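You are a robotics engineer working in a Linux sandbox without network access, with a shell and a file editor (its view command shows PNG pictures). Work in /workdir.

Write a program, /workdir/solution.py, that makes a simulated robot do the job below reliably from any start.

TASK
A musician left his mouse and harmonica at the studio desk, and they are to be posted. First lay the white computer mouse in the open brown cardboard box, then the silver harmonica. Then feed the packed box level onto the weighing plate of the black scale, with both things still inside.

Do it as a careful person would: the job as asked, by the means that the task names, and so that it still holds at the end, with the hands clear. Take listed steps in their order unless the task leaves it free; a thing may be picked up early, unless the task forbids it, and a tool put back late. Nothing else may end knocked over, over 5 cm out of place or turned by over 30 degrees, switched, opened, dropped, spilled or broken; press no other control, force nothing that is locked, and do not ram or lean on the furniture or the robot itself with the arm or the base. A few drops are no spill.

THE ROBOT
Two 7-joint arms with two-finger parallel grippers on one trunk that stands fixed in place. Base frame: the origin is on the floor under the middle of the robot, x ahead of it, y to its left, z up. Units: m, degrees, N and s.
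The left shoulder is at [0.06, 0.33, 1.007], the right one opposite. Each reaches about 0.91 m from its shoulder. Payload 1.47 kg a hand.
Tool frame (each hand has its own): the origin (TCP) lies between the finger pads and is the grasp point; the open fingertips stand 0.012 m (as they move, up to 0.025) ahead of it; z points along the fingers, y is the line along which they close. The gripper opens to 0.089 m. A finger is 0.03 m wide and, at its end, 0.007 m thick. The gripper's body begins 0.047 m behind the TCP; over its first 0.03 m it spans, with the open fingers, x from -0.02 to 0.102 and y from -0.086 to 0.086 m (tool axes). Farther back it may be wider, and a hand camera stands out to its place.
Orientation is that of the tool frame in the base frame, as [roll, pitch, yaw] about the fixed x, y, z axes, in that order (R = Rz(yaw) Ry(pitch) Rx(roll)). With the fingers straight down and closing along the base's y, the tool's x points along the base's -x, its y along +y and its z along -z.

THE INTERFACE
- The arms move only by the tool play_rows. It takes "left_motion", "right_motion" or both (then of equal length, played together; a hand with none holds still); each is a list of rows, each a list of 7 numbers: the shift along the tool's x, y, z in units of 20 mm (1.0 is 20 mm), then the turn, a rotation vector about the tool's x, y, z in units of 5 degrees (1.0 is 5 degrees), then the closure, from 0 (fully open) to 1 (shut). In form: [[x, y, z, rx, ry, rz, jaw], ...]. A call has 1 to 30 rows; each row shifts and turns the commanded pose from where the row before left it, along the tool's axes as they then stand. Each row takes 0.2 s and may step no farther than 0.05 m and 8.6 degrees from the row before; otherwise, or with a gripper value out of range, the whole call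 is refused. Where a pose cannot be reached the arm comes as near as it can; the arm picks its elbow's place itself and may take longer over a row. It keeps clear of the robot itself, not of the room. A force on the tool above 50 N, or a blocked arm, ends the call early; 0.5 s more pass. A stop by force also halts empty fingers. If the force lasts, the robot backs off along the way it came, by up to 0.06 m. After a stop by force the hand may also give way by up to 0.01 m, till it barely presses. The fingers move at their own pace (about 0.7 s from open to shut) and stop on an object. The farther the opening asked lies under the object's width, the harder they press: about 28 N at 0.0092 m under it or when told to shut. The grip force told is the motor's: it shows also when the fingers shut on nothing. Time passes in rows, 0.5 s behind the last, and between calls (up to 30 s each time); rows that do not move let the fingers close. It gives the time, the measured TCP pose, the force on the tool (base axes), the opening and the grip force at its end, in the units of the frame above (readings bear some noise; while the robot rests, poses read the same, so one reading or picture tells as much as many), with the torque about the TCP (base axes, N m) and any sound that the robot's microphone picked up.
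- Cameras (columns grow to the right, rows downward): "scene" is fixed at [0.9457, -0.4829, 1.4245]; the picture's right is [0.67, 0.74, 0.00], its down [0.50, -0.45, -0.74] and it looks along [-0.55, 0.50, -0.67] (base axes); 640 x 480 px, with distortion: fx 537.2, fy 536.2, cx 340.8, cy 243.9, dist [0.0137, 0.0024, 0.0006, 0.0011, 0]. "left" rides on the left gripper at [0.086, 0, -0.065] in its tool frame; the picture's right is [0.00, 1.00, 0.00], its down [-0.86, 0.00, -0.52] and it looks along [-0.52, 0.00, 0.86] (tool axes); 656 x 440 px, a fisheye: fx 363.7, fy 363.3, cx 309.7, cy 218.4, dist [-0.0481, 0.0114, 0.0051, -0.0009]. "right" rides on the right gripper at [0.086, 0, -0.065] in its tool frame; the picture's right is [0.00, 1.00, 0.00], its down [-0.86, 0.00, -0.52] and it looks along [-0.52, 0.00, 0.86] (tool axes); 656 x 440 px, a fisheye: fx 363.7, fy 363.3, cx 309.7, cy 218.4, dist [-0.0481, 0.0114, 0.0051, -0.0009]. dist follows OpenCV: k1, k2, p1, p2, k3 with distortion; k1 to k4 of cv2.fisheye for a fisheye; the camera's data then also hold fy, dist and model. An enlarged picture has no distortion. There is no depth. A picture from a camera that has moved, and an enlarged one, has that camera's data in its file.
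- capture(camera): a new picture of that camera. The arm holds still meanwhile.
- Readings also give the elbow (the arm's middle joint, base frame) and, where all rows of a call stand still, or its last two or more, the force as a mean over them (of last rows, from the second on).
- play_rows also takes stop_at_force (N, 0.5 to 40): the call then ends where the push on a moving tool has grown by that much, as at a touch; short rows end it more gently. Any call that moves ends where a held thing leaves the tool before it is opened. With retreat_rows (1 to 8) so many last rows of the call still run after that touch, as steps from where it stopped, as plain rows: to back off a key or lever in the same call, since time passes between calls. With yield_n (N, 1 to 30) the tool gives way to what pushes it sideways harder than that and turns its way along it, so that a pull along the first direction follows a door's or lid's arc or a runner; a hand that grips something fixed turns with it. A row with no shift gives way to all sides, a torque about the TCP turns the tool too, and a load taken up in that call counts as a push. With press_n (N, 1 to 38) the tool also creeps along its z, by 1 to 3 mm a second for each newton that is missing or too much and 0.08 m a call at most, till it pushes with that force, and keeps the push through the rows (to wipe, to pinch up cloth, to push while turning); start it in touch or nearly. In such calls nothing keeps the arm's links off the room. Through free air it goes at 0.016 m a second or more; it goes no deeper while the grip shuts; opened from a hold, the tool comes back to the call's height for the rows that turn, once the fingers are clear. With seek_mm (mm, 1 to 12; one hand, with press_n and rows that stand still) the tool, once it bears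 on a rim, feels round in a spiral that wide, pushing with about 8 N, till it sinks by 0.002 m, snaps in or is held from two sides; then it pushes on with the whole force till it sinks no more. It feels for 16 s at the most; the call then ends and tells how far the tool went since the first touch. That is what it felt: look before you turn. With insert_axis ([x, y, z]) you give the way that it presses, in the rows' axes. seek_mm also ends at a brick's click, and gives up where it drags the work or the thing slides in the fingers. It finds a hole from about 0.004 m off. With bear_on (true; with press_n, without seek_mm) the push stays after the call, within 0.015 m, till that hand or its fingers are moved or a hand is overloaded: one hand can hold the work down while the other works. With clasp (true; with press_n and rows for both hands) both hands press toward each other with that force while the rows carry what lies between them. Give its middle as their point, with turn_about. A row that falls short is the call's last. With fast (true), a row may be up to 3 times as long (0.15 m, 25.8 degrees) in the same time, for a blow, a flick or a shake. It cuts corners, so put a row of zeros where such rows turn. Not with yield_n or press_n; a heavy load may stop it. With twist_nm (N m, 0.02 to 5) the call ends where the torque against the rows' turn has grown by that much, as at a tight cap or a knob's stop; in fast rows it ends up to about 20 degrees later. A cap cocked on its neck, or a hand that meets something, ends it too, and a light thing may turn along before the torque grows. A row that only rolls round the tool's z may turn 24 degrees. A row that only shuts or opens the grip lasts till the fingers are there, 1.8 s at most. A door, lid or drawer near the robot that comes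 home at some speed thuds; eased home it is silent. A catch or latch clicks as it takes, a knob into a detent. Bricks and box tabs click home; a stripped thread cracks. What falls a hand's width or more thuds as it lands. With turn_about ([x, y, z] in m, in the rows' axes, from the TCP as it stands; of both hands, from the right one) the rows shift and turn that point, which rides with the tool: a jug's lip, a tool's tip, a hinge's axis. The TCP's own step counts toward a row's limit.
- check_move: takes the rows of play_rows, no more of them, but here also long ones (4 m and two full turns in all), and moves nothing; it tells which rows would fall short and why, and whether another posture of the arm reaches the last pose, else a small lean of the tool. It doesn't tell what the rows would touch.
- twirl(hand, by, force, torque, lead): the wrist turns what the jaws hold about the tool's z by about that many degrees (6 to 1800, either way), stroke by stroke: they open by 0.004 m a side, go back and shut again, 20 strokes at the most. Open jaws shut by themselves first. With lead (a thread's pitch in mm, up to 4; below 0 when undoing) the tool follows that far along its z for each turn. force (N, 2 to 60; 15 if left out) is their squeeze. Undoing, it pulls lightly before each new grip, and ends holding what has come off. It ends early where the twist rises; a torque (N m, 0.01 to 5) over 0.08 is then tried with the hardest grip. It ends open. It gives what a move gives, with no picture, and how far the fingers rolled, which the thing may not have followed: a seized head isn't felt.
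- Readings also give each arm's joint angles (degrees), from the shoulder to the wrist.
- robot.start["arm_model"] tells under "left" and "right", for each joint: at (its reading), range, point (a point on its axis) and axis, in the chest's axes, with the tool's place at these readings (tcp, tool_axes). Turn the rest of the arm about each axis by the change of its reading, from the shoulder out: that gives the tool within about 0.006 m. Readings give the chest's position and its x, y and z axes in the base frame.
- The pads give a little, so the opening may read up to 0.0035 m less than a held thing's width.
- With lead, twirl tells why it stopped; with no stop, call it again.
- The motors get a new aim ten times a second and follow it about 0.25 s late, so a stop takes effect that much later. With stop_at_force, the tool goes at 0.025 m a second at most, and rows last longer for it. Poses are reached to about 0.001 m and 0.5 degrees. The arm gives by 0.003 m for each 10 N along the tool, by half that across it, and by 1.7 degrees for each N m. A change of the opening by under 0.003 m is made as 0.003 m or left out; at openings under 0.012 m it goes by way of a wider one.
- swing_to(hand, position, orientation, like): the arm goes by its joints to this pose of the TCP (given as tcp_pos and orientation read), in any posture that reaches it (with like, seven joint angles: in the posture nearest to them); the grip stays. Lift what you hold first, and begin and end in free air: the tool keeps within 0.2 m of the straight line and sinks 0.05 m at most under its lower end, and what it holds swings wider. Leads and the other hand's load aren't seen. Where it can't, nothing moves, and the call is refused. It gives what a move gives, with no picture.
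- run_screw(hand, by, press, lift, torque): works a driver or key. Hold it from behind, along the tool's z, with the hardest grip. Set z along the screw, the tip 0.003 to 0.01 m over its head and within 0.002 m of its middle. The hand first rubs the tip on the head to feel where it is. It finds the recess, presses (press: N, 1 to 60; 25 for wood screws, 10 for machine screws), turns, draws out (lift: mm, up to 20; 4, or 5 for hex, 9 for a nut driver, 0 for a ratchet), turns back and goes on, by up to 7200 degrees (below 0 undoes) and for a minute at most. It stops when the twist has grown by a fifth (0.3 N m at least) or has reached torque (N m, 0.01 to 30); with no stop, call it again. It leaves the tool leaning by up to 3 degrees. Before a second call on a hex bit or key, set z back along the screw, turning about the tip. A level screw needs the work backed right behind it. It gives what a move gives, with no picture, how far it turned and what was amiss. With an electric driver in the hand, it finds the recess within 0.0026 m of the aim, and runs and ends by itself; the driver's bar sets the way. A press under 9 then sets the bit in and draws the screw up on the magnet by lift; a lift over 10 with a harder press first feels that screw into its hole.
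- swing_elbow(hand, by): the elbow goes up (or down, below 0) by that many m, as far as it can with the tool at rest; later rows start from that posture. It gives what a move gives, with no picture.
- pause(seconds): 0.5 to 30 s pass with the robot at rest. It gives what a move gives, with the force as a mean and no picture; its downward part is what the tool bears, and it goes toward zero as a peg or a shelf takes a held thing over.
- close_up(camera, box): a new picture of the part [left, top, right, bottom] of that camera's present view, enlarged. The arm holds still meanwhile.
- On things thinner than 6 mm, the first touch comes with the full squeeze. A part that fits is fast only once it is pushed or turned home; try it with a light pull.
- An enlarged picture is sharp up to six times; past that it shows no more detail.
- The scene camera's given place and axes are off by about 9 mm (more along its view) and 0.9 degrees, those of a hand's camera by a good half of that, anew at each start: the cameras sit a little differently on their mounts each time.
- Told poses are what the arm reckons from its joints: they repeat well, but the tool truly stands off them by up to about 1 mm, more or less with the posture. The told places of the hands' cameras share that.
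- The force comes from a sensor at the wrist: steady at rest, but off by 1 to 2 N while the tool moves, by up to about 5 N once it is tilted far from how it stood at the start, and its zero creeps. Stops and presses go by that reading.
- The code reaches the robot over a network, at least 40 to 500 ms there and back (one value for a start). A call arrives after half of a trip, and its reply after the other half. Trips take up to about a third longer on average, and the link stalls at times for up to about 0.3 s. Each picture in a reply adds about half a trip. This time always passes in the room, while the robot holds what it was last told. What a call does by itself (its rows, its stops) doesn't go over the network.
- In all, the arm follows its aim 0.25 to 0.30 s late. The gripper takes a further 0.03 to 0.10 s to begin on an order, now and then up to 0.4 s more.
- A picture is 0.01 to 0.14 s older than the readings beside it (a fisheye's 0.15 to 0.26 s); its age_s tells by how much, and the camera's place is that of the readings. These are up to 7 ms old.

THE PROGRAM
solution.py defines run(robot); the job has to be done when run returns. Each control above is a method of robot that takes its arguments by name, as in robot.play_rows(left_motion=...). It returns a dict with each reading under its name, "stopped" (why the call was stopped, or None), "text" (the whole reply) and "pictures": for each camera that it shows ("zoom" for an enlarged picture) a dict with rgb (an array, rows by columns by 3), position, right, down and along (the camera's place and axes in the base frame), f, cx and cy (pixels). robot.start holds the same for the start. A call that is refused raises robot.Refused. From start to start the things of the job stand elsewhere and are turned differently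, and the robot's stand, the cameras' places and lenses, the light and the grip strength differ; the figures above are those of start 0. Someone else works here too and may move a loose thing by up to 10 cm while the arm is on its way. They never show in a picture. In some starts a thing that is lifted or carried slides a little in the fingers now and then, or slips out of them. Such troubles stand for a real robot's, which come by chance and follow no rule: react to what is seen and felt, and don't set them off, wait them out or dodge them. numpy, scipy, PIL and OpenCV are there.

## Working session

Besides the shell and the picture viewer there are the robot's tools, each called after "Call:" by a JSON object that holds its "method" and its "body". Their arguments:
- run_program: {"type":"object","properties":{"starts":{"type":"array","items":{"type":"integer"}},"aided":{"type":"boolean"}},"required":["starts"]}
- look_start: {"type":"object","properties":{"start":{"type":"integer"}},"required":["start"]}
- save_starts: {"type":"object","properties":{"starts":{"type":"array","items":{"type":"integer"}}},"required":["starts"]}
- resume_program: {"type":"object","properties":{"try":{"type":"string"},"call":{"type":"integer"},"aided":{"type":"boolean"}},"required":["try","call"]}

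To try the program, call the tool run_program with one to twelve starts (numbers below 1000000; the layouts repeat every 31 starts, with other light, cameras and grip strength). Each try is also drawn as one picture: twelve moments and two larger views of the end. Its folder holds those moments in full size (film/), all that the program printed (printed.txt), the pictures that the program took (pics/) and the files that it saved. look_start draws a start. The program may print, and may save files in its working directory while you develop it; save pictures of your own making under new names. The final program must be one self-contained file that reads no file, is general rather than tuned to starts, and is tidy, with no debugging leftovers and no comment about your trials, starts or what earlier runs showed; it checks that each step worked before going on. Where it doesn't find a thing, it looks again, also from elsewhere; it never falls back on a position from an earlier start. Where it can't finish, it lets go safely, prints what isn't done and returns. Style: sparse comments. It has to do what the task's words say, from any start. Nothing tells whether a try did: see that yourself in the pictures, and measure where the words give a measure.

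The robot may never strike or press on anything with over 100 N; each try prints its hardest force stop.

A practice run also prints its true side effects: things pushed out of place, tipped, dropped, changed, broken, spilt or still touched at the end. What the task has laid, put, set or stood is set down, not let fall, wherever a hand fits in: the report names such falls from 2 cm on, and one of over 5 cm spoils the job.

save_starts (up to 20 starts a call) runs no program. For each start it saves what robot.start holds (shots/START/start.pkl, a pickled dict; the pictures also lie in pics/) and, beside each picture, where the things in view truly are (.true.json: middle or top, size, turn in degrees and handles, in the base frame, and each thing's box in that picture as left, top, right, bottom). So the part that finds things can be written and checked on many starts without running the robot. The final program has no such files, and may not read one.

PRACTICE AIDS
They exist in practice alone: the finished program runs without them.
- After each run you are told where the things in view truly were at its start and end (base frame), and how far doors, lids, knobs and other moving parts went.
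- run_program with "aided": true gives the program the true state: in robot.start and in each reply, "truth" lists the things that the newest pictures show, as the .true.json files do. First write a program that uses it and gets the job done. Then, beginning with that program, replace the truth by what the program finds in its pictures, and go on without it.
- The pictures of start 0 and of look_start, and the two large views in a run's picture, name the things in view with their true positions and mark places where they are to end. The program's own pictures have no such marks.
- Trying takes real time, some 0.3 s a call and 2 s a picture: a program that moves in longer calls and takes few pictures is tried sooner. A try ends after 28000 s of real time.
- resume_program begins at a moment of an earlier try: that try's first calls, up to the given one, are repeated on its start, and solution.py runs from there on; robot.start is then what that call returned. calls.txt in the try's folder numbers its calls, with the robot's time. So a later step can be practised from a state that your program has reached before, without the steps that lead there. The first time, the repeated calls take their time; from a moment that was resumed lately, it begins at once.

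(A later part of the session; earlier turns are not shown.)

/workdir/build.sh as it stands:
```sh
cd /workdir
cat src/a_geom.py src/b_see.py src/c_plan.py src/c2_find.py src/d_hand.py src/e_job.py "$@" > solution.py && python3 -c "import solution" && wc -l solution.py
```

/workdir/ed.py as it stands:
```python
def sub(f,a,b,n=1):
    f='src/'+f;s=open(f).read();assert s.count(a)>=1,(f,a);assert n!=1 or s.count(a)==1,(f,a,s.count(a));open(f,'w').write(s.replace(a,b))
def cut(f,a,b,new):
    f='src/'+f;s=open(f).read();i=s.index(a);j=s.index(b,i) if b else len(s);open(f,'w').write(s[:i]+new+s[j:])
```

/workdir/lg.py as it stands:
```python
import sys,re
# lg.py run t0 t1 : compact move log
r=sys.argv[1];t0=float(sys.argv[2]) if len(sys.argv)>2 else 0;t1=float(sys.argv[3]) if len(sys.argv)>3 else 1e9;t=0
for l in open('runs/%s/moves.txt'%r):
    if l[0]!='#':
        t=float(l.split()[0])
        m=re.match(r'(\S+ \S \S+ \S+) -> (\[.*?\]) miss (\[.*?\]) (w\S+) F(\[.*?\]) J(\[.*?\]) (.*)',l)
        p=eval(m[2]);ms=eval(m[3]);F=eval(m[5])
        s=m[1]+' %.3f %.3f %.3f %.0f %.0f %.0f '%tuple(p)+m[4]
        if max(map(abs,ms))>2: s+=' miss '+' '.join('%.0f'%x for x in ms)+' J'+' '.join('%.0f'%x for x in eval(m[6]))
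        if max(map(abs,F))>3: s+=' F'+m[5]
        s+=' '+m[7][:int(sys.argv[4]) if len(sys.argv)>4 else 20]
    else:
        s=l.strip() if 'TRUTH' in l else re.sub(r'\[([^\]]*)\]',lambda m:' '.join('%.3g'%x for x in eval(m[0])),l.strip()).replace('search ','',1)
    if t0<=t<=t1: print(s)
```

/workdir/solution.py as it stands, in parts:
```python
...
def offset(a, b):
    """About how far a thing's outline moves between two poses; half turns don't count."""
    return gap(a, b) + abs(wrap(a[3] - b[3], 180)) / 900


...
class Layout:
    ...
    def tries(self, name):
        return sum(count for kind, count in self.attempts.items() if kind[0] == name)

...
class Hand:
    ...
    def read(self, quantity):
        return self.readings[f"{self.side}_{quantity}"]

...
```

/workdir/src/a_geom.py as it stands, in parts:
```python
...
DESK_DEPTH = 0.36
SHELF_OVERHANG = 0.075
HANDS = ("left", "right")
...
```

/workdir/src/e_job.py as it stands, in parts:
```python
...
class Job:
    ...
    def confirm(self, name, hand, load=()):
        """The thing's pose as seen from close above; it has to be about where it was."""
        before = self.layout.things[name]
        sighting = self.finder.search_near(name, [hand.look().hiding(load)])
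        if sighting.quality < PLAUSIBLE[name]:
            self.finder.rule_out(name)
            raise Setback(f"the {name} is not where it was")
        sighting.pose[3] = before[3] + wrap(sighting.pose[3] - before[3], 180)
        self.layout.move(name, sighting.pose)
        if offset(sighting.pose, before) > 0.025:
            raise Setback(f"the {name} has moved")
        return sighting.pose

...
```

```bash
cd /workdir && sed -i 's/SHELF_OVERHANG = 0.075/SHELF_OVERHANG = 0.08/' src/a_geom.py && python3 lg.py 015_start50 50 330 | grep -v -e travel -e '# box' -e '# scale' -e '# harm' -e look_from -e ' rise ' | cut -c1-150 | head -60
```

```text
# mouse search_desk look 13 0.574 0.06 0.76 104 0 0 q0.91 seen1.00 ERR 8 7 3 12
# TRUTH {'com': ([0.566, 0.053, 0.787], 2.0, 21), 'har': ([0.663, -0.165, 0.769], -126.0, 0), 'mai': ([0.505, -0.07, 0.78], -1.0, 0)}
74.9 r close_in n1 0.573 0.060 0.980 104 0 -0 w0.0860 
76.2 r close_in n3 0.574 0.061 0.878 104 0 0 w0.0860 
# mouse confirm look 14 0.566 0.048 0.76 87.7 0 0 q0.71 seen1.00 ERR 0 -5 3 -4
# mouse search_desk look 16 0.572 0.045 0.76 100 0 0 q0.90 seen1.00 ERR 6 -8 3 8
# TRUTH {'com': ([0.566, 0.053, 0.787], 2.0, 21), 'har': ([0.663, -0.165, 0.769], -126.0, 0), 'mai': ([0.505, -0.07, 0.78], -1.0, 0)}
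98.0 l close_in n1 0.569 0.058 0.980 -80 0 0 w0.0860 
99.3 l close_in n3 0.571 0.057 0.878 -80 -0 -0 w0.0860 
# mouse confirm look 17 0.56 0.055 0.76 86.4 0 0 q0.85 seen1.00 ERR -6 2 3 -6
# mouse search_desk look 19 0.575 0.06 0.76 106 0 0 q0.92 seen1.00 ERR 9 7 3 14
# TRUTH {'com': ([0.566, 0.053, 0.787], 2.0, 21), 'har': ([0.663, -0.165, 0.769], -126.0, 0), 'mai': ([0.505, -0.07, 0.78], -1.0, 0)}
127.1 r close_in n1 0.576 0.060 0.980 -74 -0 0 w0.0860 
128.4 r close_in n3 0.575 0.061 0.878 -74 0 -0 w0.0860 
# mouse confirm look 20 0.559 0.053 0.76 84.2 0 0 q0.87 seen1.00 ERR -7 0 3 -8
# mouse search_desk look 22 0.571 0.046 0.76 99.3 0 0 q0.90 seen1.00 ERR 5 -7 3 7
# TRUTH {'com': ([0.566, 0.053, 0.787], 2.0, 21), 'har': ([0.663, -0.165, 0.769], -126.0, 0), 'mai': ([0.505, -0.07, 0.78], -1.0, 0)}
156.9 l close_in n1 0.570 0.044 0.980 -81 -0 0 w0.0860 
158.1 l close_in n3 0.572 0.046 0.879 -81 -0 0 w0.0860 
# mouse confirm look 23 0.56 0.059 0.76 85.6 0 0 q0.85 seen1.00 ERR -6 6 3 -6
# mouse search_desk look 25 0.574 0.06 0.76 105 0 0 q0.92 seen1.00 ERR 8 7 3 13
# TRUTH {'com': ([0.566, 0.053, 0.787], 2.0, 21), 'har': ([0.663, -0.165, 0.769], -126.0, 0), 'mai': ([0.505, -0.07, 0.78], -1.0, 0)}
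187.2 l close_in n1 0.574 0.060 0.982 105 -0 -0 w0.0860 
188.5 l close_in n3 0.574 0.060 0.877 105 0 0 w0.0860 
# mouse confirm look 26 0.564 0.048 0.76 88.9 0 0 q0.71 seen1.00 ERR -2 -5 3 -3
# mouse search_desk look 28 0.575 0.061 0.76 106 0 0 q0.91 seen1.00 ERR 9 8 3 14
# TRUTH {'com': ([0.566, 0.053, 0.787], 2.0, 21), 'har': ([0.663, -0.165, 0.769], -126.0, 0), 'mai': ([0.505, -0.07, 0.78], -1.0, 0)}
216.5 r close_in n1 0.575 0.060 0.980 106 -0 -0 w0.0860 
218.6 r close_in n3 0.575 0.062 0.879 106 -0 -0 w0.0860 
# mouse confirm look 29 0.567 0.048 0.76 88.3 0 0 q0.70 seen1.00 ERR 1 -5 3 -4
# mouse search_desk look 31 0.571 0.046 0.76 99.8 0 0 q0.90 seen1.00 ERR 5 -7 3 8
# TRUTH {'com': ([0.566, 0.053, 0.787], 2.0, 21), 'har': ([0.663, -0.165, 0.769], -126.0, 0), 'mai': ([0.505, -0.07, 0.78], -1.0, 0)}
246.8 r close_in n1 0.571 0.045 0.980 -80 0 0 w0.0860 
248.1 r close_in n3 0.572 0.046 0.879 -80 -0 -0 w0.0860 
# mouse confirm look 32 0.561 0.054 0.76 87 0 0 q0.84 seen1.00 ERR -5 1 3 -5
# mouse search_desk look 34 0.572 0.046 0.76 100 0 0 q0.90 seen1.00 ERR 6 -7 3 8
# TRUTH {'com': ([0.566, 0.053, 0.787], 2.0, 21), 'har': ([0.663, -0.165, 0.769], -126.0, 0), 'mai': ([0.505, -0.07, 0.78], -1.0, 0)}
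280.9 l close_in n1 0.572 0.046 0.980 100 0 0 w0.0860 
282.1 l close_in n3 0.572 0.046 0.879 100 -0 -0 w0.0860 
# mouse confirm look 35 0.565 0.049 0.76 96.4 0 0 q0.70 seen1.00 ERR -1 -4 3 4
283.7 l take n2 0.564 0.049 0.837 96 -0 0 w0.0860 
287.2 l take n14 0.566 0.050 0.788 96 -0 0 w0.0860 
288.8 l take n1 0.566 0.050 0.789 96 -0 0 w0.0588 
291.7 l carry n11 0.531 -0.070 0.840 88 -0 0 w0.0588 
293.2 l carry n1 0.529 -0.072 0.841 89 0 -0 w0.0588 
298.0 l lower n24 0.529 -0.072 0.791 90 -0 0 w0.0584 miss -0 -1 8 0 -0 0 J51 41 -13 90 11 51 123 stopped in row 21 (l
299.3 l release n1 0.529 -0.072 0.791 90 -0 0 w0.0784 
# mouse search_desk look 39 0.531 -0.07 0.763 86.9 0 0 q1.00 seen1.00 ERR 1 2 0 -0
# TRUTH {'com': ([0.53, -0.072, 0.776], -3.0, 0), 'har': ([0.663, -0.165, 0.769], -126.0, 0), 'mai': ([0.505, -0.07, 0.78], -1.0, 0)}
```

```bash
cd /workdir && python3 - <<'E'
exec(open('ed.py').read())
sub('e_job.py','if offset(sighting.pose, before) > 0.025:','if offset(sighting.pose, before) > (0.025 if self.layout.tries(name) < 3 else 0.05):')
E
cat src/y_log.py build.sh; sh build.sh src/y_log.py; python3 -c "import ast;ast.parse(open('solution.py').read())"
```

```text
import pickle, time
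NM={'mouse':('computer mouse',90),'harmonica':('harmonica',0),'box':('mailing box',0),'scale':('kitchen scale',90)}
class Spy:
    def __init__(s,r):
        s.r=r;s.start=r.start;s.Refused=r.Refused;s.T={};s.note(r.start);s.n=0
    def note(s,a):
        tr=a.get('truth') or []
        if isinstance(tr,dict): tr=tr.get('things',[])
        s.fresh=set()
        for t in tr:
            k=t['name']+('_top' if 'top' in t else '');s.T[k]=t;s.fresh.add(k)
        return a
    def __getattr__(s,k):
        return lambda **kw: s.note(getattr(s.r,k)(**kw))
SPY=[None]
def tp(n):
    t=SPY[0].T[NM[n][0]];return pose_at((*t['centre'][:2],t['foot_top_z'][0]),t['yaw']+NM[n][1])
_view_of=Hand.view_of
def view_of(self,picture,pose):
    v=_view_of(self,picture,pose);s=SPY[0];f=sys._getframe(2);tags=[]
    while f and len(tags)<4: tags.append(f.f_code.co_name);f=f.f_back
    p={k:x for k,x in picture.items() if k!='rgb'};p['png']=cv2.imencode('.png',np.asarray(picture['rgb']))[1]
    pickle.dump(dict(pic=p,side=self.side,pose=pose,width=self.read('gripper_width'),truth=dict(s.T),fresh=set(s.fresh),tags=tags,mount=self.mount,t=self.readings['time_s']),open('look%03d.pkl'%s.n,'wb'));s.n+=1
    return v
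Hand.view_of=view_of
_play=Hand.play
def play(self,poses,**o):
    r=_play(self,poses,**o);p=self.pose
    open('moves.txt','a').write('%.1f %s %s n%d -> %s miss %s w%.4f F%s J%s %s\n'%(self.readings['time_s'],self.side[0],sys._getframe(2).f_code.co_name,len(poses)-1,np.round(p,3).tolist(),np.round((p-poses[-1])*[1e3,1e3,1e3,1,1,1],1).tolist(),self.read('gripper_width'),self.read('ft_force'),np.round(self.read('joint angles')).tolist(),r or ''))
    return r
Hand.play=play
import sys
def log(*a): open('moves.txt','a').write('# '+' '.join(map(str,a))+'\n')
_search=Finder.search
def search(self,name,views,area,models):
    r=_search(self,name,views,area,models);e=''
    if NM[name][0] in SPY[0].T:
        t=tp(name);e='ERR %s %.0f'%(np.round((r.pose-t)[:3]*1e3).astype(int).tolist(),wrap(r.pose[3]-t[3],180))
    log('search',name,sys._getframe(2).f_code.co_name,'look',SPY[0].n-1,np.round(r.pose,3).tolist(),'q%.2f seen%.2f'%(r.quality,r.seen),e);return r
Finder.search=search
_run=run
def run(robot):
    SPY[0]=Spy(robot);t=time.process_time();_run(SPY[0]);print('cpu %.0f looks %d'%(time.process_time()-t,SPY[0].n))
cd /workdir
cat src/a_geom.py src/b_see.py src/c_plan.py src/c2_find.py src/d_hand.py src/e_job.py "$@" > solution.py && python3 -c "import solution" && wc -l solution.py
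1420 solution.py
```

Call:
{"method": "run_program", "body": {"starts": [46,62,63,64,65,66,67,68,69,70,71,72], "aided": true}}

```text
start 46: the program ran to its end; ended at 189 s after 81 calls; force stops 0; side effects: none; picture: runs/016_start46/film.png
truly, at the start (base frame, m): computer mouse middle [0.565, 0.175, 0.776], turned -78.0 degrees; mailing box top [0.558, -0.045, 0.763], turned 91.0 degrees; harmonica middle [0.755, -0.325, 0.769], turned -62.0 degrees; mailing box middle [0.558, -0.045, 0.78], turned 91.0 degrees; kitchen scale pan top [0.568, -0.35, 0.778], turned -90.0 degrees; kitchen scale tare button middle [0.464, -0.405, 0.779], slid to -0.0 (shut 0.0, open 0.002); kitchen scale middle [0.55, -0.35, 0.769], turned -90.0 degrees; computer keyboard middle [0.588, 0.512, 0.765], turned -87.0 degrees; first red patch lead plug middle [0.71, -0.423, 0.766], turned -1.0 degrees; computer power button middle [0.814, -0.206, 0.844], slid to -0.0 (shut 0.0, open 0.003); computer record button middle [0.814, -0.206, 0.797], slid to -0.0 (shut 0.0, open 0.003); midi g four key middle [0.522, 0.549, 0.648], turned to -0.0 degrees (shut 0.0, open 4.0); midi a four key middle [0.522, 0.526, 0.648], turned to -0.0 degrees (shut 0.0, open 4.0)
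truly, at the end (base frame, m): computer mouse middle [0.569, -0.331, 0.794], turned -89.0 degrees; mailing box top [0.567, -0.356, 0.781], turned 90.0 degrees; harmonica middle [0.57, -0.401, 0.79], turned 1.0 degrees; mailing box middle [0.567, -0.356, 0.798], turned 90.0 degrees; kitchen scale pan top [0.568, -0.35, 0.778], turned -90.0 degrees; round mouse pad middle [0.587, 0.185, 0.761], turned -90.0 degrees; kitchen scale middle [0.55, -0.35, 0.769], turned -90.0 degrees; small video monitor middle [0.717, 0.052, 0.838], turned -92.0 degrees; kitchen scale tare button middle [0.464, -0.405, 0.779], slid to -0.0 (shut 0.0, open 0.002); computer power button middle [0.814, -0.206, 0.844], slid to -0.0 (shut 0.0, open 0.003)
truly, parts that move: kitchen scale tare button slides from 0 (shut) to 2 (open) mm: -0 at the start, -0 to -0 on the way, -0 at the end; computer power button slides from 0 (shut) to 3 (open) mm: -0 at the start, -0 to -0 on the way, -0 at the end; computer record button slides from 0 (shut) to 3 (open) mm: -0 at the start, -0 to -0 on the way, -0 at the end; midi g four key turns from 0 (shut) to 4 (open) degrees: -0 at the start, -0 to -0 on the way, -0 at the end; midi a four key turns from 0 (shut) to 4 (open) degrees: -0 at the start, -0 to -0 on the way, -0 at the end; modeller power button slides from 0 (shut) to 3 (open) mm: -0 at the start, -0 to -0 on the way, -0 at the end; midi g six key turns from 0 (shut) to 4 (open) degrees: -0 at the start, -0 to -0 on the way, -0 at the end; midi f six key turns from 0 (shut) to 4 (open) degrees: -0 at the start, -0 to -0 on the way, -0 at the end
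Done.
cpu 23 looks 25

start 62: the program ran to its end; ended at 192 s after 93 calls; force stops 0; side effects: none; picture: runs/016_start62/film.png
truly, at the start (base frame, m): computer mouse middle [0.565, 0.275, 0.776], turned -78.0 degrees; mailing box top [0.561, 0.084, 0.763], turned -85.0 degrees; harmonica middle [0.72, -0.043, 0.769], turned 88.0 degrees; mailing box middle [0.561, 0.084, 0.78], turned -85.0 degrees; kitchen scale pan top [0.568, -0.25, 0.778], turned -90.0 degrees; kitchen scale tare button middle [0.464, -0.305, 0.779], slid to -0.0 (shut 0.0, open 0.002); kitchen scale middle [0.55, -0.25, 0.769], turned -90.0 degrees; round mouse pad middle [0.587, 0.285, 0.761], turned -90.0 degrees; small video monitor middle [0.717, 0.152, 0.838], turned -92.0 degrees; first red patch lead plug middle [0.71, -0.323, 0.766], turned -1.0 degrees; computer power button middle [0.814, -0.106, 0.844], slid to -0.0 (shut 0.0, open 0.003)
truly, at the end (base frame, m): computer mouse middle [0.569, -0.225, 0.794], turned -90.0 degrees; mailing box top [0.566, -0.252, 0.781], turned -90.0 degrees; harmonica middle [0.566, -0.299, 0.79], turned 1.0 degrees; mailing box middle [0.566, -0.252, 0.798], turned -90.0 degrees; kitchen scale pan top [0.568, -0.25, 0.778], turned -90.0 degrees; kitchen scale middle [0.55, -0.25, 0.769], turned -90.0 degrees; kitchen scale tare button middle [0.464, -0.305, 0.779], slid to -0.0 (shut 0.0, open 0.002); small video monitor middle [0.717, 0.152, 0.838], turned -92.0 degrees; round mouse pad middle [0.587, 0.285, 0.761], turned -90.0 degrees; computer power button middle [0.814, -0.106, 0.844], slid to -0.0 (shut 0.0, open 0.003); first red patch lead plug middle [0.71, -0.323, 0.766], turned -1.0 degrees
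truly, parts that move: kitchen scale tare button slides from 0 (shut) to 2 (open) mm: -0 at the start, -0 to -0 on the way, -0 at the end; computer power button slides from 0 (shut) to 3 (open) mm: -0 at the start, -0 to -0 on the way, -0 at the end; modeller power button slides from 0 (shut) to 3 (open) mm: -0 at the start, -0 to -0 on the way, -0 at the end; modeller level knob turns from 0 (shut) to 270 (open) degrees: 135 at the start, 135 to 135 on the way, 135 at the end; modeller treble knob turns from 0 (shut) to 270 (open) degrees: 135 at the start, 135 to 135 on the way, 135 at the end; modeller bass knob turns from 0 (shut) to 270 (open) degrees: 135 at the start, 135 to 135 on the way, 135 at the end; modeller store button slides from 0 (shut) to 3 (open) mm: -0 at the start, -0 to -0 on the way, -0 at the end; modeller drive knob turns from 0 (shut) to 270 (open) degrees: 135 at the start, 135 to 135 on the way, 135 at the end
Looking again: the harmonica does not seem to be between the fingers.
Done.
cpu 27 looks 29

start 63: the program ran to its end; ended at 163 s after 81 calls; force stops 0; side effects: none; picture: runs/016_start63/film.png
truly, at the start (base frame, m): computer mouse middle [0.565, 0.225, 0.776], turned -78.0 degrees; mailing box top [0.502, -0.062, 0.763], turned 29.0 degrees; harmonica middle [0.72, -0.196, 0.769], turned 97.0 degrees; mailing box middle [0.502, -0.062, 0.78], turned 29.0 degrees; kitchen scale pan top [0.568, -0.3, 0.778], turned -90.0 degrees; kitchen scale tare button middle [0.464, -0.355, 0.779], slid to -0.0 (shut 0.0, open 0.002); kitchen scale middle [0.55, -0.3, 0.769], turned -90.0 degrees; first red patch lead plug middle [0.71, -0.373, 0.766], turned -1.0 degrees; round mouse pad middle [0.587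, 0.235, 0.761], turned -90.0 degrees; small video monitor middle [0.717, 0.102, 0.838], turned -92.0 degrees
truly, at the end (base frame, m): computer mouse middle [0.556, -0.326, 0.794], turned 90.0 degrees; mailing box top [0.558, -0.297, 0.781], turned -89.0 degrees; harmonica middle [0.558, -0.253, 0.79], turned 1.0 degrees; mailing box middle [0.558, -0.297, 0.798], turned -89.0 degrees; kitchen scale pan top [0.568, -0.3, 0.778], turned -90.0 degrees; round mouse pad middle [0.587, 0.235, 0.761], turned -90.0 degrees; kitchen scale middle [0.55, -0.3, 0.769], turned -90.0 degrees; small video monitor middle [0.717, 0.102, 0.838], turned -92.0 degrees; kitchen scale tare button middle [0.464, -0.355, 0.779], slid to -0.0 (shut 0.0, open 0.002); computer power button middle [0.814, -0.156, 0.844], slid to -0.0 (shut 0.0, open 0.003)
truly, parts that move: kitchen scale tare button slides from 0 (shut) to 2 (open) mm: -0 at the start, -0 to -0 on the way, -0 at the end; computer power button slides from 0 (shut) to 3 (open) mm: -0 at the start, -0 to -0 on the way, -0 at the end; modeller level knob turns from 0 (shut) to 270 (open) degrees: 135 at the start, 135 to 135 on the way, 135 at the end; modeller treble knob turns from 0 (shut) to 270 (open) degrees: 135 at the start, 135 to 135 on the way, 135 at the end; modeller bass knob turns from 0 (shut) to 270 (open) degrees: 135 at the start, 135 to 135 on the way, 135 at the end; modeller store button slides from 0 (shut) to 3 (open) mm: -0 at the start, -0 to -0 on the way, -0 at the end; modeller drive knob turns from 0 (shut) to 270 (open) degrees: 135 at the start, 135 to 135 on the way, 135 at the end; modeller preset dial turns from 0 (shut) to 160 (open) degrees: 0 at the start, 0 to 0 on the way, 0 at the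 end
Done.
cpu 24 looks 25

start 64: the program ran to its end; ended at 161 s after 80 calls; force stops 0; side effects: none; picture: runs/016_start64/film.png
truly, at the start (base frame, m): computer mouse middle [0.565, 0.275, 0.776], turned -78.0 degrees; mailing box top [0.523, -0.01, 0.763], turned 74.0 degrees; harmonica middle [0.676, -0.103, 0.769], turned -59.0 degrees; mailing box middle [0.523, -0.01, 0.78], turned 74.0 degrees; kitchen scale pan top [0.568, -0.25, 0.778], turned -90.0 degrees; kitchen scale tare button middle [0.464, -0.305, 0.779], slid to -0.0 (shut 0.0, open 0.002); kitchen scale middle [0.55, -0.25, 0.769], turned -90.0 degrees; round mouse pad middle [0.587, 0.285, 0.761], turned -90.0 degrees; small video monitor middle [0.717, 0.152, 0.838], turned -92.0 degrees; first red patch lead plug middle [0.71, -0.323, 0.766], turned -1.0 degrees
truly, at the end (base frame, m): computer mouse middle [0.57, -0.218, 0.794], turned -90.0 degrees; mailing box top [0.568, -0.247, 0.781], turned 90.0 degrees; harmonica middle [0.571, -0.291, 0.79], turned 0.0 degrees; mailing box middle [0.568, -0.247, 0.798], turned 90.0 degrees; kitchen scale pan top [0.568, -0.25, 0.778], turned -90.0 degrees; kitchen scale middle [0.55, -0.25, 0.769], turned -90.0 degrees; kitchen scale tare button middle [0.464, -0.305, 0.779], slid to -0.0 (shut 0.0, open 0.002); small video monitor middle [0.717, 0.152, 0.838], turned -92.0 degrees; round mouse pad middle [0.587, 0.285, 0.761], turned -90.0 degrees; computer power button middle [0.814, -0.106, 0.844], slid to -0.0 (shut 0.0, open 0.003); first red patch lead plug middle [0.71, -0.323, 0.766], turned -1.0 degrees
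truly, parts that move: kitchen scale tare button slides from 0 (shut) to 2 (open) mm: -0 at the start, -0 to -0 on the way, -0 at the end; computer power button slides from 0 (shut) to 3 (open) mm: -0 at the start, -0 to -0 on the way, -0 at the end; modeller power button slides from 0 (shut) to 3 (open) mm: -0 at the start, -0 to -0 on the way, -0 at the end; modeller level knob turns from 0 (shut) to 270 (open) degrees: 135 at the start, 135 to 135 on the way, 135 at the end; modeller treble knob turns from 0 (shut) to 270 (open) degrees: 135 at the start, 135 to 135 on the way, 135 at the end; modeller bass knob turns from 0 (shut) to 270 (open) degrees: 135 at the start, 135 to 135 on the way, 135 at the end; modeller store button slides from 0 (shut) to 3 (open) mm: -0 at the start, -0 to -0 on the way, -0 at the end; modeller drive knob turns from 0 (shut) to 270 (open) degrees: 135 at the start, 135 to 135 on the way, 135 at the end
Done.
cpu 24 looks 25

start 65: the program ran to its end; ended at 170 s after 79 calls; force stops 0; side effects: none; picture: runs/016_start65/film.png
truly, at the start (base frame, m): computer mouse middle [0.515, 0.225, 0.776], turned -78.0 degrees; mailing box top [0.5, -0.03, 0.763], turned -90.0 degrees; harmonica middle [0.593, -0.167, 0.769], turned 17.0 degrees; mailing box middle [0.5, -0.03, 0.78], turned -90.0 degrees; kitchen scale pan top [0.518, -0.3, 0.778], turned -90.0 degrees; kitchen scale middle [0.5, -0.3, 0.769], turned -90.0 degrees; kitchen scale tare button middle [0.414, -0.355, 0.779], slid to -0.0 (shut 0.0, open 0.002); round mouse pad middle [0.537, 0.235, 0.761], turned -90.0 degrees; small video monitor middle [0.667, 0.102, 0.838], turned -92.0 degrees; first red patch lead plug middle [0.66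, -0.373, 0.766], turned -1.0 degrees; computer power button middle [0.764, -0.156, 0.844], slid to -0.0 (shut 0.0, open 0.003); first blue patch lead plug middle [0.73, -0.383, 0.766], turned -1.0 degrees; computer record button middle [0.764, -0.156, 0.797], slid to -0.0 (shut 0.0, open 0.003); red patch lead middle [0.68, -0.54, 0.764]; modeller power button middle [0.764, 0.342, 0.799], slid to -0.0 (shut 0.0, open 0.003)
truly, at the end (base frame, m): computer mouse middle [0.518, -0.268, 0.794], turned -90.0 degrees; mailing box top [0.517, -0.298, 0.781], turned -90.0 degrees; harmonica middle [0.518, -0.343, 0.79], turned -1.0 degrees; mailing box middle [0.517, -0.298, 0.798], turned -90.0 degrees; kitchen scale pan top [0.518, -0.3, 0.778], turned -90.0 degrees; round mouse pad middle [0.537, 0.235, 0.761], turned -90.0 degrees; kitchen scale middle [0.5, -0.3, 0.769], turned -90.0 degrees; small video monitor middle [0.667, 0.102, 0.838], turned -92.0 degrees; kitchen scale tare button middle [0.414, -0.355, 0.779], slid to -0.0 (shut 0.0, open 0.002); computer power button middle [0.764, -0.156, 0.844], slid to -0.0 (shut 0.0, open 0.003)
truly, parts that move: kitchen scale tare button slides from 0 (shut) to 2 (open) mm: -0 at the start, -0 to -0 on the way, -0 at the end; computer power button slides from 0 (shut) to 3 (open) mm: -0 at the start, -0 to -0 on the way, -0 at the end; computer record button slides from 0 (shut) to 3 (open) mm: -0 at the start, -0 to -0 on the way, -0 at the end; modeller power button slides from 0 (shut) to 3 (open) mm: -0 at the start, -0 to -0 on the way, -0 at the end; modeller level knob turns from 0 (shut) to 270 (open) degrees: 135 at the start, 135 to 135 on the way, 135 at the end; modeller treble knob turns from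 0 (shut) to 270 (open) degrees: 135 at the start, 135 to 135 on the way, 135 at the end; modeller bass knob turns from 0 (shut) to 270 (open) degrees: 135 at the start, 135 to 135 on the way, 135 at the end; modeller store button slides from 0 (shut) to 3 (open) mm: -0 at the start, -0 to -0 on the way, -0 at the end
Done.
cpu 23 looks 25

start 66: the program ran to its end; ended at 181 s after 81 calls; force stops 0; side effects: none; picture: runs/016_start66/film.png
truly, at the start (base frame, m): computer mouse middle [0.515, 0.225, 0.776], turned -78.0 degrees; mailing box top [0.459, -0.062, 0.763], turned -27.0 degrees; harmonica middle [0.665, -0.29, 0.769], turned 140.0 degrees; mailing box middle [0.459, -0.062, 0.78], turned -27.0 degrees; kitchen scale pan top [0.518, -0.3, 0.778], turned -90.0 degrees; small video monitor middle [0.667, 0.102, 0.838], turned -92.0 degrees; round mouse pad middle [0.537, 0.235, 0.761], turned -90.0 degrees; kitchen scale tare button middle [0.414, -0.355, 0.779], slid to -0.0 (shut 0.0, open 0.002); kitchen scale middle [0.5, -0.3, 0.769], turned -90.0 degrees; first red patch lead plug middle [0.66, -0.373, 0.766], turned -1.0 degrees; computer power button middle [0.764, -0.156, 0.844], slid to -0.0 (shut 0.0, open 0.003)
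truly, at the end (base frame, m): computer mouse middle [0.523, -0.27, 0.794], turned -90.0 degrees; mailing box top [0.518, -0.302, 0.781], turned -90.0 degrees; harmonica middle [0.518, -0.347, 0.79], turned 1.0 degrees; mailing box middle [0.518, -0.302, 0.798], turned -90.0 degrees; kitchen scale pan top [0.518, -0.3, 0.778], turned -90.0 degrees; kitchen scale middle [0.5, -0.3, 0.769], turned -90.0 degrees; round mouse pad middle [0.537, 0.235, 0.761], turned -90.0 degrees; small video monitor middle [0.667, 0.102, 0.838], turned -92.0 degrees; kitchen scale tare button middle [0.414, -0.355, 0.779], slid to -0.0 (shut 0.0, open 0.002); computer power button middle [0.764, -0.156, 0.844], slid to -0.0 (shut 0.0, open 0.003)
truly, parts that move: kitchen scale tare button slides from 0 (shut) to 2 (open) mm: -0 at the start, -0 to -0 on the way, -0 at the end; computer power button slides from 0 (shut) to 3 (open) mm: -0 at the start, -0 to -0 on the way, -0 at the end; modeller level knob turns from 0 (shut) to 270 (open) degrees: 135 at the start, 135 to 135 on the way, 135 at the end; modeller treble knob turns from 0 (shut) to 270 (open) degrees: 135 at the start, 135 to 135 on the way, 135 at the end; modeller bass knob turns from 0 (shut) to 270 (open) degrees: 135 at the start, 135 to 135 on the way, 135 at the end; modeller store button slides from 0 (shut) to 3 (open) mm: -0 at the start, -0 to -0 on the way, -0 at the end; modeller drive knob turns from 0 (shut) to 270 (open) degrees: 135 at the start, 135 to 135 on the way, 135 at the end; modeller preset dial turns from 0 (shut) to 160 (open) degrees: 0 at the start, 0 to 0 on the way, 0 at the end
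Done.
cpu 23 looks 25

start 67: the program ran to its end; ended at 275 s after 110 calls; force stops 0; side effects: none; picture: runs/016_start67/film.png
truly, at the start (base frame, m): computer mouse middle [0.515, 0.225, 0.776], turned -78.0 degrees; mailing box top [0.474, -0.044, 0.763], turned -64.0 degrees; harmonica middle [0.701, -0.121, 0.769], turned 6.0 degrees; mailing box middle [0.474, -0.044, 0.78], turned -64.0 degrees; kitchen scale pan top [0.518, -0.3, 0.778], turned -90.0 degrees; kitchen scale tare button middle [0.414, -0.355, 0.779], slid to -0.0 (shut 0.0, open 0.002); kitchen scale middle [0.5, -0.3, 0.769], turned -90.0 degrees; round mouse pad middle [0.537, 0.235, 0.761], turned -90.0 degrees; small video monitor middle [0.667, 0.102, 0.838], turned -92.0 degrees; first red patch lead plug middle [0.66, -0.373, 0.766], turned -1.0 degrees; computer power button middle [0.764, -0.156, 0.844], slid to -0.0 (shut 0.0, open 0.003)
truly, at the end (base frame, m): computer mouse middle [0.535, -0.274, 0.794], turned -85.0 degrees; mailing box top [0.514, -0.3, 0.781], turned -91.0 degrees; harmonica middle [0.513, -0.343, 0.79], turned -1.0 degrees; mailing box middle [0.514, -0.3, 0.798], turned -91.0 degrees; kitchen scale pan top [0.518, -0.3, 0.778], turned -90.0 degrees; round mouse pad middle [0.537, 0.235, 0.761], turned -90.0 degrees; kitchen scale middle [0.5, -0.3, 0.769], turned -90.0 degrees; small video monitor middle [0.667, 0.102, 0.838], turned -92.0 degrees; kitchen scale tare button middle [0.414, -0.355, 0.779], slid to -0.0 (shut 0.0, open 0.002); computer power button middle [0.764, -0.156, 0.844], slid to -0.0 (shut 0.0, open 0.003)
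truly, parts that move: kitchen scale tare button slides from 0 (shut) to 2 (open) mm: -0 at the start, -0 to -0 on the way, -0 at the end; computer power button slides from 0 (shut) to 3 (open) mm: -0 at the start, -0 to -0 on the way, -0 at the end; modeller power button slides from 0 (shut) to 3 (open) mm: -0 at the start, -0 to -0 on the way, -0 at the end; modeller level knob turns from 0 (shut) to 270 (open) degrees: 135 at the start, 135 to 135 on the way, 135 at the end; modeller treble knob turns from 0 (shut) to 270 (open) degrees: 135 at the start, 135 to 135 on the way, 135 at the end; modeller bass knob turns from 0 (shut) to 270 (open) degrees: 135 at the start, 135 to 135 on the way, 135 at the end; modeller store button slides from 0 (shut) to 3 (open) mm: -0 at the start, -0 to -0 on the way, -0 at the end; modeller drive knob turns from 0 (shut) to 270 (open) degrees: 135 at the start, 135 to 135 on the way, 135 at the end
Looking again: the harmonica does not seem to be between the fingers.
Looking again: the harmonica slipped out of the fingers.
Done.
cpu 31 looks 33

start 68: the program ran to its end; ended at 164 s after 81 calls; force stops 0; side effects: none; picture: runs/016_start68/film.png
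truly, at the start (base frame, m): computer mouse middle [0.565, 0.225, 0.776], turned -78.0 degrees; mailing box top [0.525, 0.001, 0.763], turned -88.0 degrees; harmonica middle [0.745, -0.145, 0.769], turned -107.0 degrees; mailing box middle [0.525, 0.001, 0.78], turned -88.0 degrees; kitchen scale pan top [0.568, -0.3, 0.778], turned -90.0 degrees; kitchen scale tare button middle [0.464, -0.355, 0.779], slid to -0.0 (shut 0.0, open 0.002); kitchen scale middle [0.55, -0.3, 0.769], turned -90.0 degrees; round mouse pad middle [0.587, 0.235, 0.761], turned -90.0 degrees; first red patch lead plug middle [0.71, -0.373, 0.766], turned -1.0 degrees; small video monitor middle [0.717, 0.102, 0.838], turned -92.0 degrees; computer power button middle [0.814, -0.156, 0.844], slid to -0.0 (shut 0.0, open 0.003); first blue patch lead plug middle [0.78, -0.383, 0.766], turned -1.0 degrees; computer record button middle [0.814, -0.156, 0.797], slid to -0.0 (shut 0.0, open 0.003); red patch lead middle [0.73, -0.54, 0.764]
truly, at the end (base frame, m): computer mouse middle [0.572, -0.268, 0.794], turned -89.0 degrees; mailing box top [0.57, -0.3, 0.781], turned -89.0 degrees; harmonica middle [0.57, -0.345, 0.79], turned -177.0 degrees; mailing box middle [0.57, -0.3, 0.798], turned -89.0 degrees; kitchen scale pan top [0.568, -0.3, 0.778], turned -90.0 degrees; round mouse pad middle [0.587, 0.235, 0.761], turned -90.0 degrees; kitchen scale middle [0.55, -0.3, 0.769], turned -90.0 degrees; small video monitor middle [0.717, 0.102, 0.838], turned -92.0 degrees; kitchen scale tare button middle [0.464, -0.355, 0.779], slid to -0.0 (shut 0.0, open 0.002); computer power button middle [0.814, -0.156, 0.844], slid to -0.0 (shut 0.0, open 0.003)
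truly, parts that move: kitchen scale tare button slides from 0 (shut) to 2 (open) mm: -0 at the start, -0 to -0 on the way, -0 at the end; computer power button slides from 0 (shut) to 3 (open) mm: -0 at the start, -0 to -0 on the way, -0 at the end; computer record button slides from 0 (shut) to 3 (open) mm: -0 at the start, -0 to -0 on the way, -0 at the end; modeller power button slides from 0 (shut) to 3 (open) mm: -0 at the start, -0 to -0 on the way, -0 at the end; modeller level knob turns from 0 (shut) to 270 (open) degrees: 135 at the start, 135 to 135 on the way, 135 at the end; modeller treble knob turns from 0 (shut) to 270 (open) degrees: 135 at the start, 135 to 135 on the way, 135 at the end; modeller bass knob turns from 0 (shut) to 270 (open) degrees: 135 at the start, 135 to 135 on the way, 135 at the end; modeller store button slides from 0 (shut) to 3 (open) mm: -0 at the start, -0 to -0 on the way, -0 at the end
Done.
cpu 23 looks 25

start 69: the program ran to its end; ended at 316 s after 152 calls; force stops 0; side effects: none; picture: runs/016_start69/film.png
truly, at the start (base frame, m): computer mouse middle [0.515, 0.225, 0.776], turned -78.0 degrees; mailing box top [0.465, 0.009, 0.763], turned 123.0 degrees; harmonica middle [0.687, -0.208, 0.769], turned 63.0 degrees; mailing box middle [0.465, 0.009, 0.78], turned 123.0 degrees; kitchen scale pan top [0.518, -0.3, 0.778], turned -90.0 degrees; kitchen scale middle [0.5, -0.3, 0.769], turned -90.0 degrees; kitchen scale tare button middle [0.414, -0.355, 0.779], slid to -0.0 (shut 0.0, open 0.002); round mouse pad middle [0.537, 0.235, 0.761], turned -90.0 degrees; small video monitor middle [0.667, 0.102, 0.838], turned -92.0 degrees; computer power button middle [0.764,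 -0.156, 0.844], slid to -0.0 (shut 0.0, open 0.003); first red patch lead plug middle [0.66, -0.373, 0.766], turned -1.0 degrees; computer record button middle [0.764, -0.156, 0.797], slid to -0.0 (shut 0.0, open 0.003); first blue patch lead plug middle [0.73, -0.383, 0.766], turned -1.0 degrees; red patch lead middle [0.68, -0.54, 0.764]
truly, at the end (base frame, m): computer mouse middle [0.522, -0.269, 0.794], turned -90.0 degrees; mailing box top [0.518, -0.299, 0.781], turned 90.0 degrees; harmonica middle [0.52, -0.341, 0.79], turned 180.0 degrees; mailing box middle [0.518, -0.299, 0.798], turned 90.0 degrees; kitchen scale pan top [0.518, -0.3, 0.778], turned -90.0 degrees; small video monitor middle [0.667, 0.102, 0.838], turned -92.0 degrees; computer power button middle [0.764, -0.156, 0.844], slid to -0.0 (shut 0.0, open 0.003); computer record button middle [0.764, -0.156, 0.797], slid to -0.0 (shut 0.0, open 0.003); kitchen scale middle [0.5, -0.3, 0.769], turned -90.0 degrees; pen cup middle [0.9, 0.065, 0.94], turned -90.0 degrees; right monitor speaker middle [0.941, -0.125, 1.092], turned -104.0 degrees; round mouse pad middle [0.537, 0.235, 0.761], turned -90.0 degrees; kitchen scale tare button middle [0.414, -0.355, 0.779], slid to -0.0 (shut 0.0, open 0.002)
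truly, parts that move: kitchen scale tare button slides from 0 (shut) to 2 (open) mm: -0 at the start, -0 to -0 on the way, -0 at the end; computer power button slides from 0 (shut) to 3 (open) mm: -0 at the start, -0 to -0 on the way, -0 at the end; computer record button slides from 0 (shut) to 3 (open) mm: -0 at the start, -0 to -0 on the way, -0 at the end; modeller power button slides from 0 (shut) to 3 (open) mm: -0 at the start, -0 to -0 on the way, -0 at the end; modeller level knob turns from 0 (shut) to 270 (open) degrees: 135 at the start, 135 to 135 on the way, 135 at the end; modeller treble knob turns from 0 (shut) to 270 (open) degrees: 135 at the start, 135 to 135 on the way, 135 at the end; modeller bass knob turns from 0 (shut) to 270 (open) degrees: 135 at the start, 135 to 135 on the way, 135 at the end; modeller store button slides from 0 (shut) to 3 (open) mm: -0 at the start, -0 to -0 on the way, -0 at the end
Looking again: the harmonica slipped out of the fingers.
Looking again: the harmonica slipped out of the fingers.
Looking again: the harmonica does not seem to be between the fingers.
Looking again: the harmonica slipped out of the fingers.
Done.
cpu 45 looks 42

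start 70: the program ran to its end; ended at 206 s after 98 calls; force stops 0; side effects: none; picture: runs/016_start70/film.png
truly, at the start (base frame, m): computer mouse middle [0.565, 0.225, 0.776], turned -78.0 degrees; mailing box top [0.528, -0.074, 0.763], turned -34.0 degrees; harmonica middle [0.736, -0.274, 0.769], turned -178.0 degrees; mailing box middle [0.528, -0.074, 0.78], turned -34.0 degrees; kitchen scale pan top [0.568, -0.3, 0.778], turned -90.0 degrees; kitchen scale tare button middle [0.464, -0.355, 0.779], slid to -0.0 (shut 0.0, open 0.002); kitchen scale middle [0.55, -0.3, 0.769], turned -90.0 degrees; round mouse pad middle [0.587, 0.235, 0.761], turned -90.0 degrees; small video monitor middle [0.717, 0.102, 0.838], turned -92.0 degrees; first red patch lead plug middle [0.71, -0.373, 0.766], turned -1.0 degrees; first blue patch lead plug middle [0.78, -0.383, 0.766], turned -1.0 degrees; computer power button middle [0.814, -0.156, 0.844], slid to -0.0 (shut 0.0, open 0.003); red patch lead middle [0.73, -0.54, 0.764]; computer record button middle [0.814, -0.156, 0.797], slid to -0.0 (shut 0.0, open 0.003)
truly, at the end (base frame, m): computer mouse middle [0.569, -0.276, 0.794], turned -90.0 degrees; mailing box top [0.566, -0.302, 0.781], turned -90.0 degrees; harmonica middle [0.555, -0.347, 0.79], turned 0.0 degrees; mailing box middle [0.566, -0.302, 0.798], turned -90.0 degrees; kitchen scale pan top [0.568, -0.3, 0.778], turned -90.0 degrees; round mouse pad middle [0.587, 0.235, 0.761], turned -90.0 degrees; kitchen scale middle [0.55, -0.3, 0.769], turned -90.0 degrees; small video monitor middle [0.717, 0.102, 0.838], turned -92.0 degrees; kitchen scale tare button middle [0.464, -0.355, 0.779], slid to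 -0.0 (shut 0.0, open 0.002); computer power button middle [0.814, -0.156, 0.844], slid to -0.0 (shut 0.0, open 0.003)
truly, parts that move: kitchen scale tare button slides from 0 (shut) to 2 (open) mm: -0 at the start, -0 to -0 on the way, -0 at the end; computer power button slides from 0 (shut) to 3 (open) mm: -0 at the start, -0 to -0 on the way, -0 at the end; computer record button slides from 0 (shut) to 3 (open) mm: -0 at the start, -0 to -0 on the way, -0 at the end; modeller power button slides from 0 (shut) to 3 (open) mm: -0 at the start, -0 to -0 on the way, -0 at the end; modeller level knob turns from 0 (shut) to 270 (open) degrees: 135 at the start, 135 to 135 on the way, 135 at the end; modeller treble knob turns from 0 (shut) to 270 (open) degrees: 135 at the start, 135 to 135 on the way, 135 at the end; modeller bass knob turns from 0 (shut) to 270 (open) degrees: 135 at the start, 135 to 135 on the way, 135 at the end; modeller store button slides from 0 (shut) to 3 (open) mm: -0 at the start, -0 to -0 on the way, -0 at the end
Looking again: the harmonica does not seem to be between the fingers.
Done.
cpu 26 looks 29

start 71: the program ran to its end; ended at 217 s after 114 calls; force stops 0; side effects: none; picture: runs/016_start71/film.png
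truly, at the start (base frame, m): computer mouse middle [0.515, 0.175, 0.776], turned -78.0 degrees; mailing box top [0.463, -0.045, 0.763], turned -43.0 degrees; harmonica middle [0.681, -0.167, 0.769], turned 135.0 degrees; mailing box middle [0.463, -0.045, 0.78], turned -43.0 degrees; kitchen scale pan top [0.518, -0.35, 0.778], turned -90.0 degrees; small video monitor middle [0.667, 0.052, 0.838], turned -92.0 degrees; round mouse pad middle [0.537, 0.185, 0.761], turned -90.0 degrees; kitchen scale middle [0.5, -0.35, 0.769], turned -90.0 degrees; kitchen scale tare button middle [0.414, -0.405, 0.779], slid to -0.0 (shut 0.0, open 0.002); pen cup middle [0.9, 0.015, 0.94], turned -90.0 degrees; modeller level knob middle [0.759, 0.331, 0.789], turned to 135.0 degrees (shut 0.0, open 270.0); computer power button middle [0.764, -0.206, 0.844], slid to -0.0 (shut 0.0, open 0.003); modeller treble knob middle [0.759, 0.363, 0.789], turned to 135.0 degrees (shut 0.0, open 270.0); curved screen middle [0.895, 0.407, 1.101], turned -90.0 degrees
truly, at the end (base frame, m): computer mouse middle [0.515, -0.32, 0.794], turned -86.0 degrees; mailing box top [0.516, -0.349, 0.781], turned -90.0 degrees; harmonica middle [0.516, -0.397, 0.79], turned 0.0 degrees; mailing box middle [0.516, -0.349, 0.798], turned -90.0 degrees; kitchen scale pan top [0.518, -0.35, 0.778], turned -90.0 degrees; round mouse pad middle [0.537, 0.185, 0.761], turned -90.0 degrees; kitchen scale middle [0.5, -0.35, 0.769], turned -90.0 degrees; small video monitor middle [0.667, 0.052, 0.838], turned -92.0 degrees; kitchen scale tare button middle [0.414, -0.405, 0.779], slid to -0.0 (shut 0.0, open 0.002); computer power button middle [0.764, -0.206, 0.844], slid to -0.0 (shut 0.0, open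 0.003); curved screen middle [0.895, 0.407, 1.101], turned -90.0 degrees
truly, parts that move: kitchen scale tare button slides from 0 (shut) to 2 (open) mm: -0 at the start, -0 to -0 on the way, -0 at the end; modeller level knob turns from 0 (shut) to 270 (open) degrees: 135 at the start, 135 to 135 on the way, 135 at the end; computer power button slides from 0 (shut) to 3 (open) mm: -0 at the start, -0 to -0 on the way, -0 at the end; modeller treble knob turns from 0 (shut) to 270 (open) degrees: 135 at the start, 135 to 135 on the way, 135 at the end; computer record button slides from 0 (shut) to 3 (open) mm: -0 at the start, -0 to -0 on the way, -0 at the end; modeller power button slides from 0 (shut) to 3 (open) mm: -0 at the start, -0 to -0 on the way, -0 at the end; modeller bass knob turns from 0 (shut) to 270 (open) degrees: 135 at the start, 135 to 135 on the way, 135 at the end; modeller store button slides from 0 (shut) to 3 (open) mm: -0 at the start, -0 to -0 on the way, -0 at the end
Looking again: the mouse slipped out of the fingers.
Looking again: the mouse slipped out of the fingers.
Done.
cpu 34 looks 33

start 72: the program ran to its end; ended at 166 s after 79 calls; force stops 0; side effects: none; picture: runs/016_start72/film.png
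truly, at the start (base frame, m): computer mouse middle [0.515, 0.225, 0.776], turned -78.0 degrees; mailing box top [0.499, 0.008, 0.763], turned -96.0 degrees; harmonica middle [0.672, -0.237, 0.769], turned -18.0 degrees; mailing box middle [0.499, 0.008, 0.78], turned -96.0 degrees; kitchen scale pan top [0.518, -0.3, 0.778], turned -90.0 degrees; round mouse pad middle [0.537, 0.235, 0.761], turned -90.0 degrees; small video monitor middle [0.667, 0.102, 0.838], turned -92.0 degrees; kitchen scale middle [0.5, -0.3, 0.769], turned -90.0 degrees; kitchen scale tare button middle [0.414, -0.355, 0.779], slid to -0.0 (shut 0.0, open 0.002); first red patch lead plug middle [0.66, -0.373, 0.766], turned -1.0 degrees; computer power button middle [0.764, -0.156, 0.844], slid to -0.0 (shut 0.0, open 0.003); computer record button middle [0.764, -0.156, 0.797], slid to -0.0 (shut 0.0, open 0.003); first blue patch lead plug middle [0.73, -0.383, 0.766], turned -1.0 degrees
truly, at the end (base frame, m): computer mouse middle [0.517, -0.268, 0.794], turned -89.0 degrees; mailing box top [0.515, -0.297, 0.781], turned -89.0 degrees; harmonica middle [0.517, -0.341, 0.79], turned 0.0 degrees; mailing box middle [0.515, -0.297, 0.798], turned -89.0 degrees; kitchen scale pan top [0.518, -0.3, 0.778], turned -90.0 degrees; round mouse pad middle [0.537, 0.235, 0.761], turned -90.0 degrees; kitchen scale middle [0.5, -0.3, 0.769], turned -90.0 degrees; small video monitor middle [0.667, 0.102, 0.838], turned -92.0 degrees; kitchen scale tare button middle [0.414, -0.355, 0.779], slid to -0.0 (shut 0.0, open 0.002); computer power button middle [0.764, -0.156, 0.844], slid to -0.0 (shut 0.0, open 0.003)
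truly, parts that move: kitchen scale tare button slides from 0 (shut) to 2 (open) mm: -0 at the start, -0 to -0 on the way, -0 at the end; computer power button slides from 0 (shut) to 3 (open) mm: -0 at the start, -0 to -0 on the way, -0 at the end; computer record button slides from 0 (shut) to 3 (open) mm: -0 at the start, -0 to -0 on the way, -0 at the end; modeller power button slides from 0 (shut) to 3 (open) mm: -0 at the start, -0 to -0 on the way, -0 at the end; modeller level knob turns from 0 (shut) to 270 (open) degrees: 135 at the start, 135 to 135 on the way, 135 at the end; modeller treble knob turns from 0 (shut) to 270 (open) degrees: 135 at the start, 135 to 135 on the way, 135 at the end; modeller bass knob turns from 0 (shut) to 270 (open) degrees: 135 at the start, 135 to 135 on the way, 135 at the end; modeller store button slides from 0 (shut) to 3 (open) mm: -0 at the start, -0 to -0 on the way, -0 at the end
Done.
cpu 23 looks 25
```

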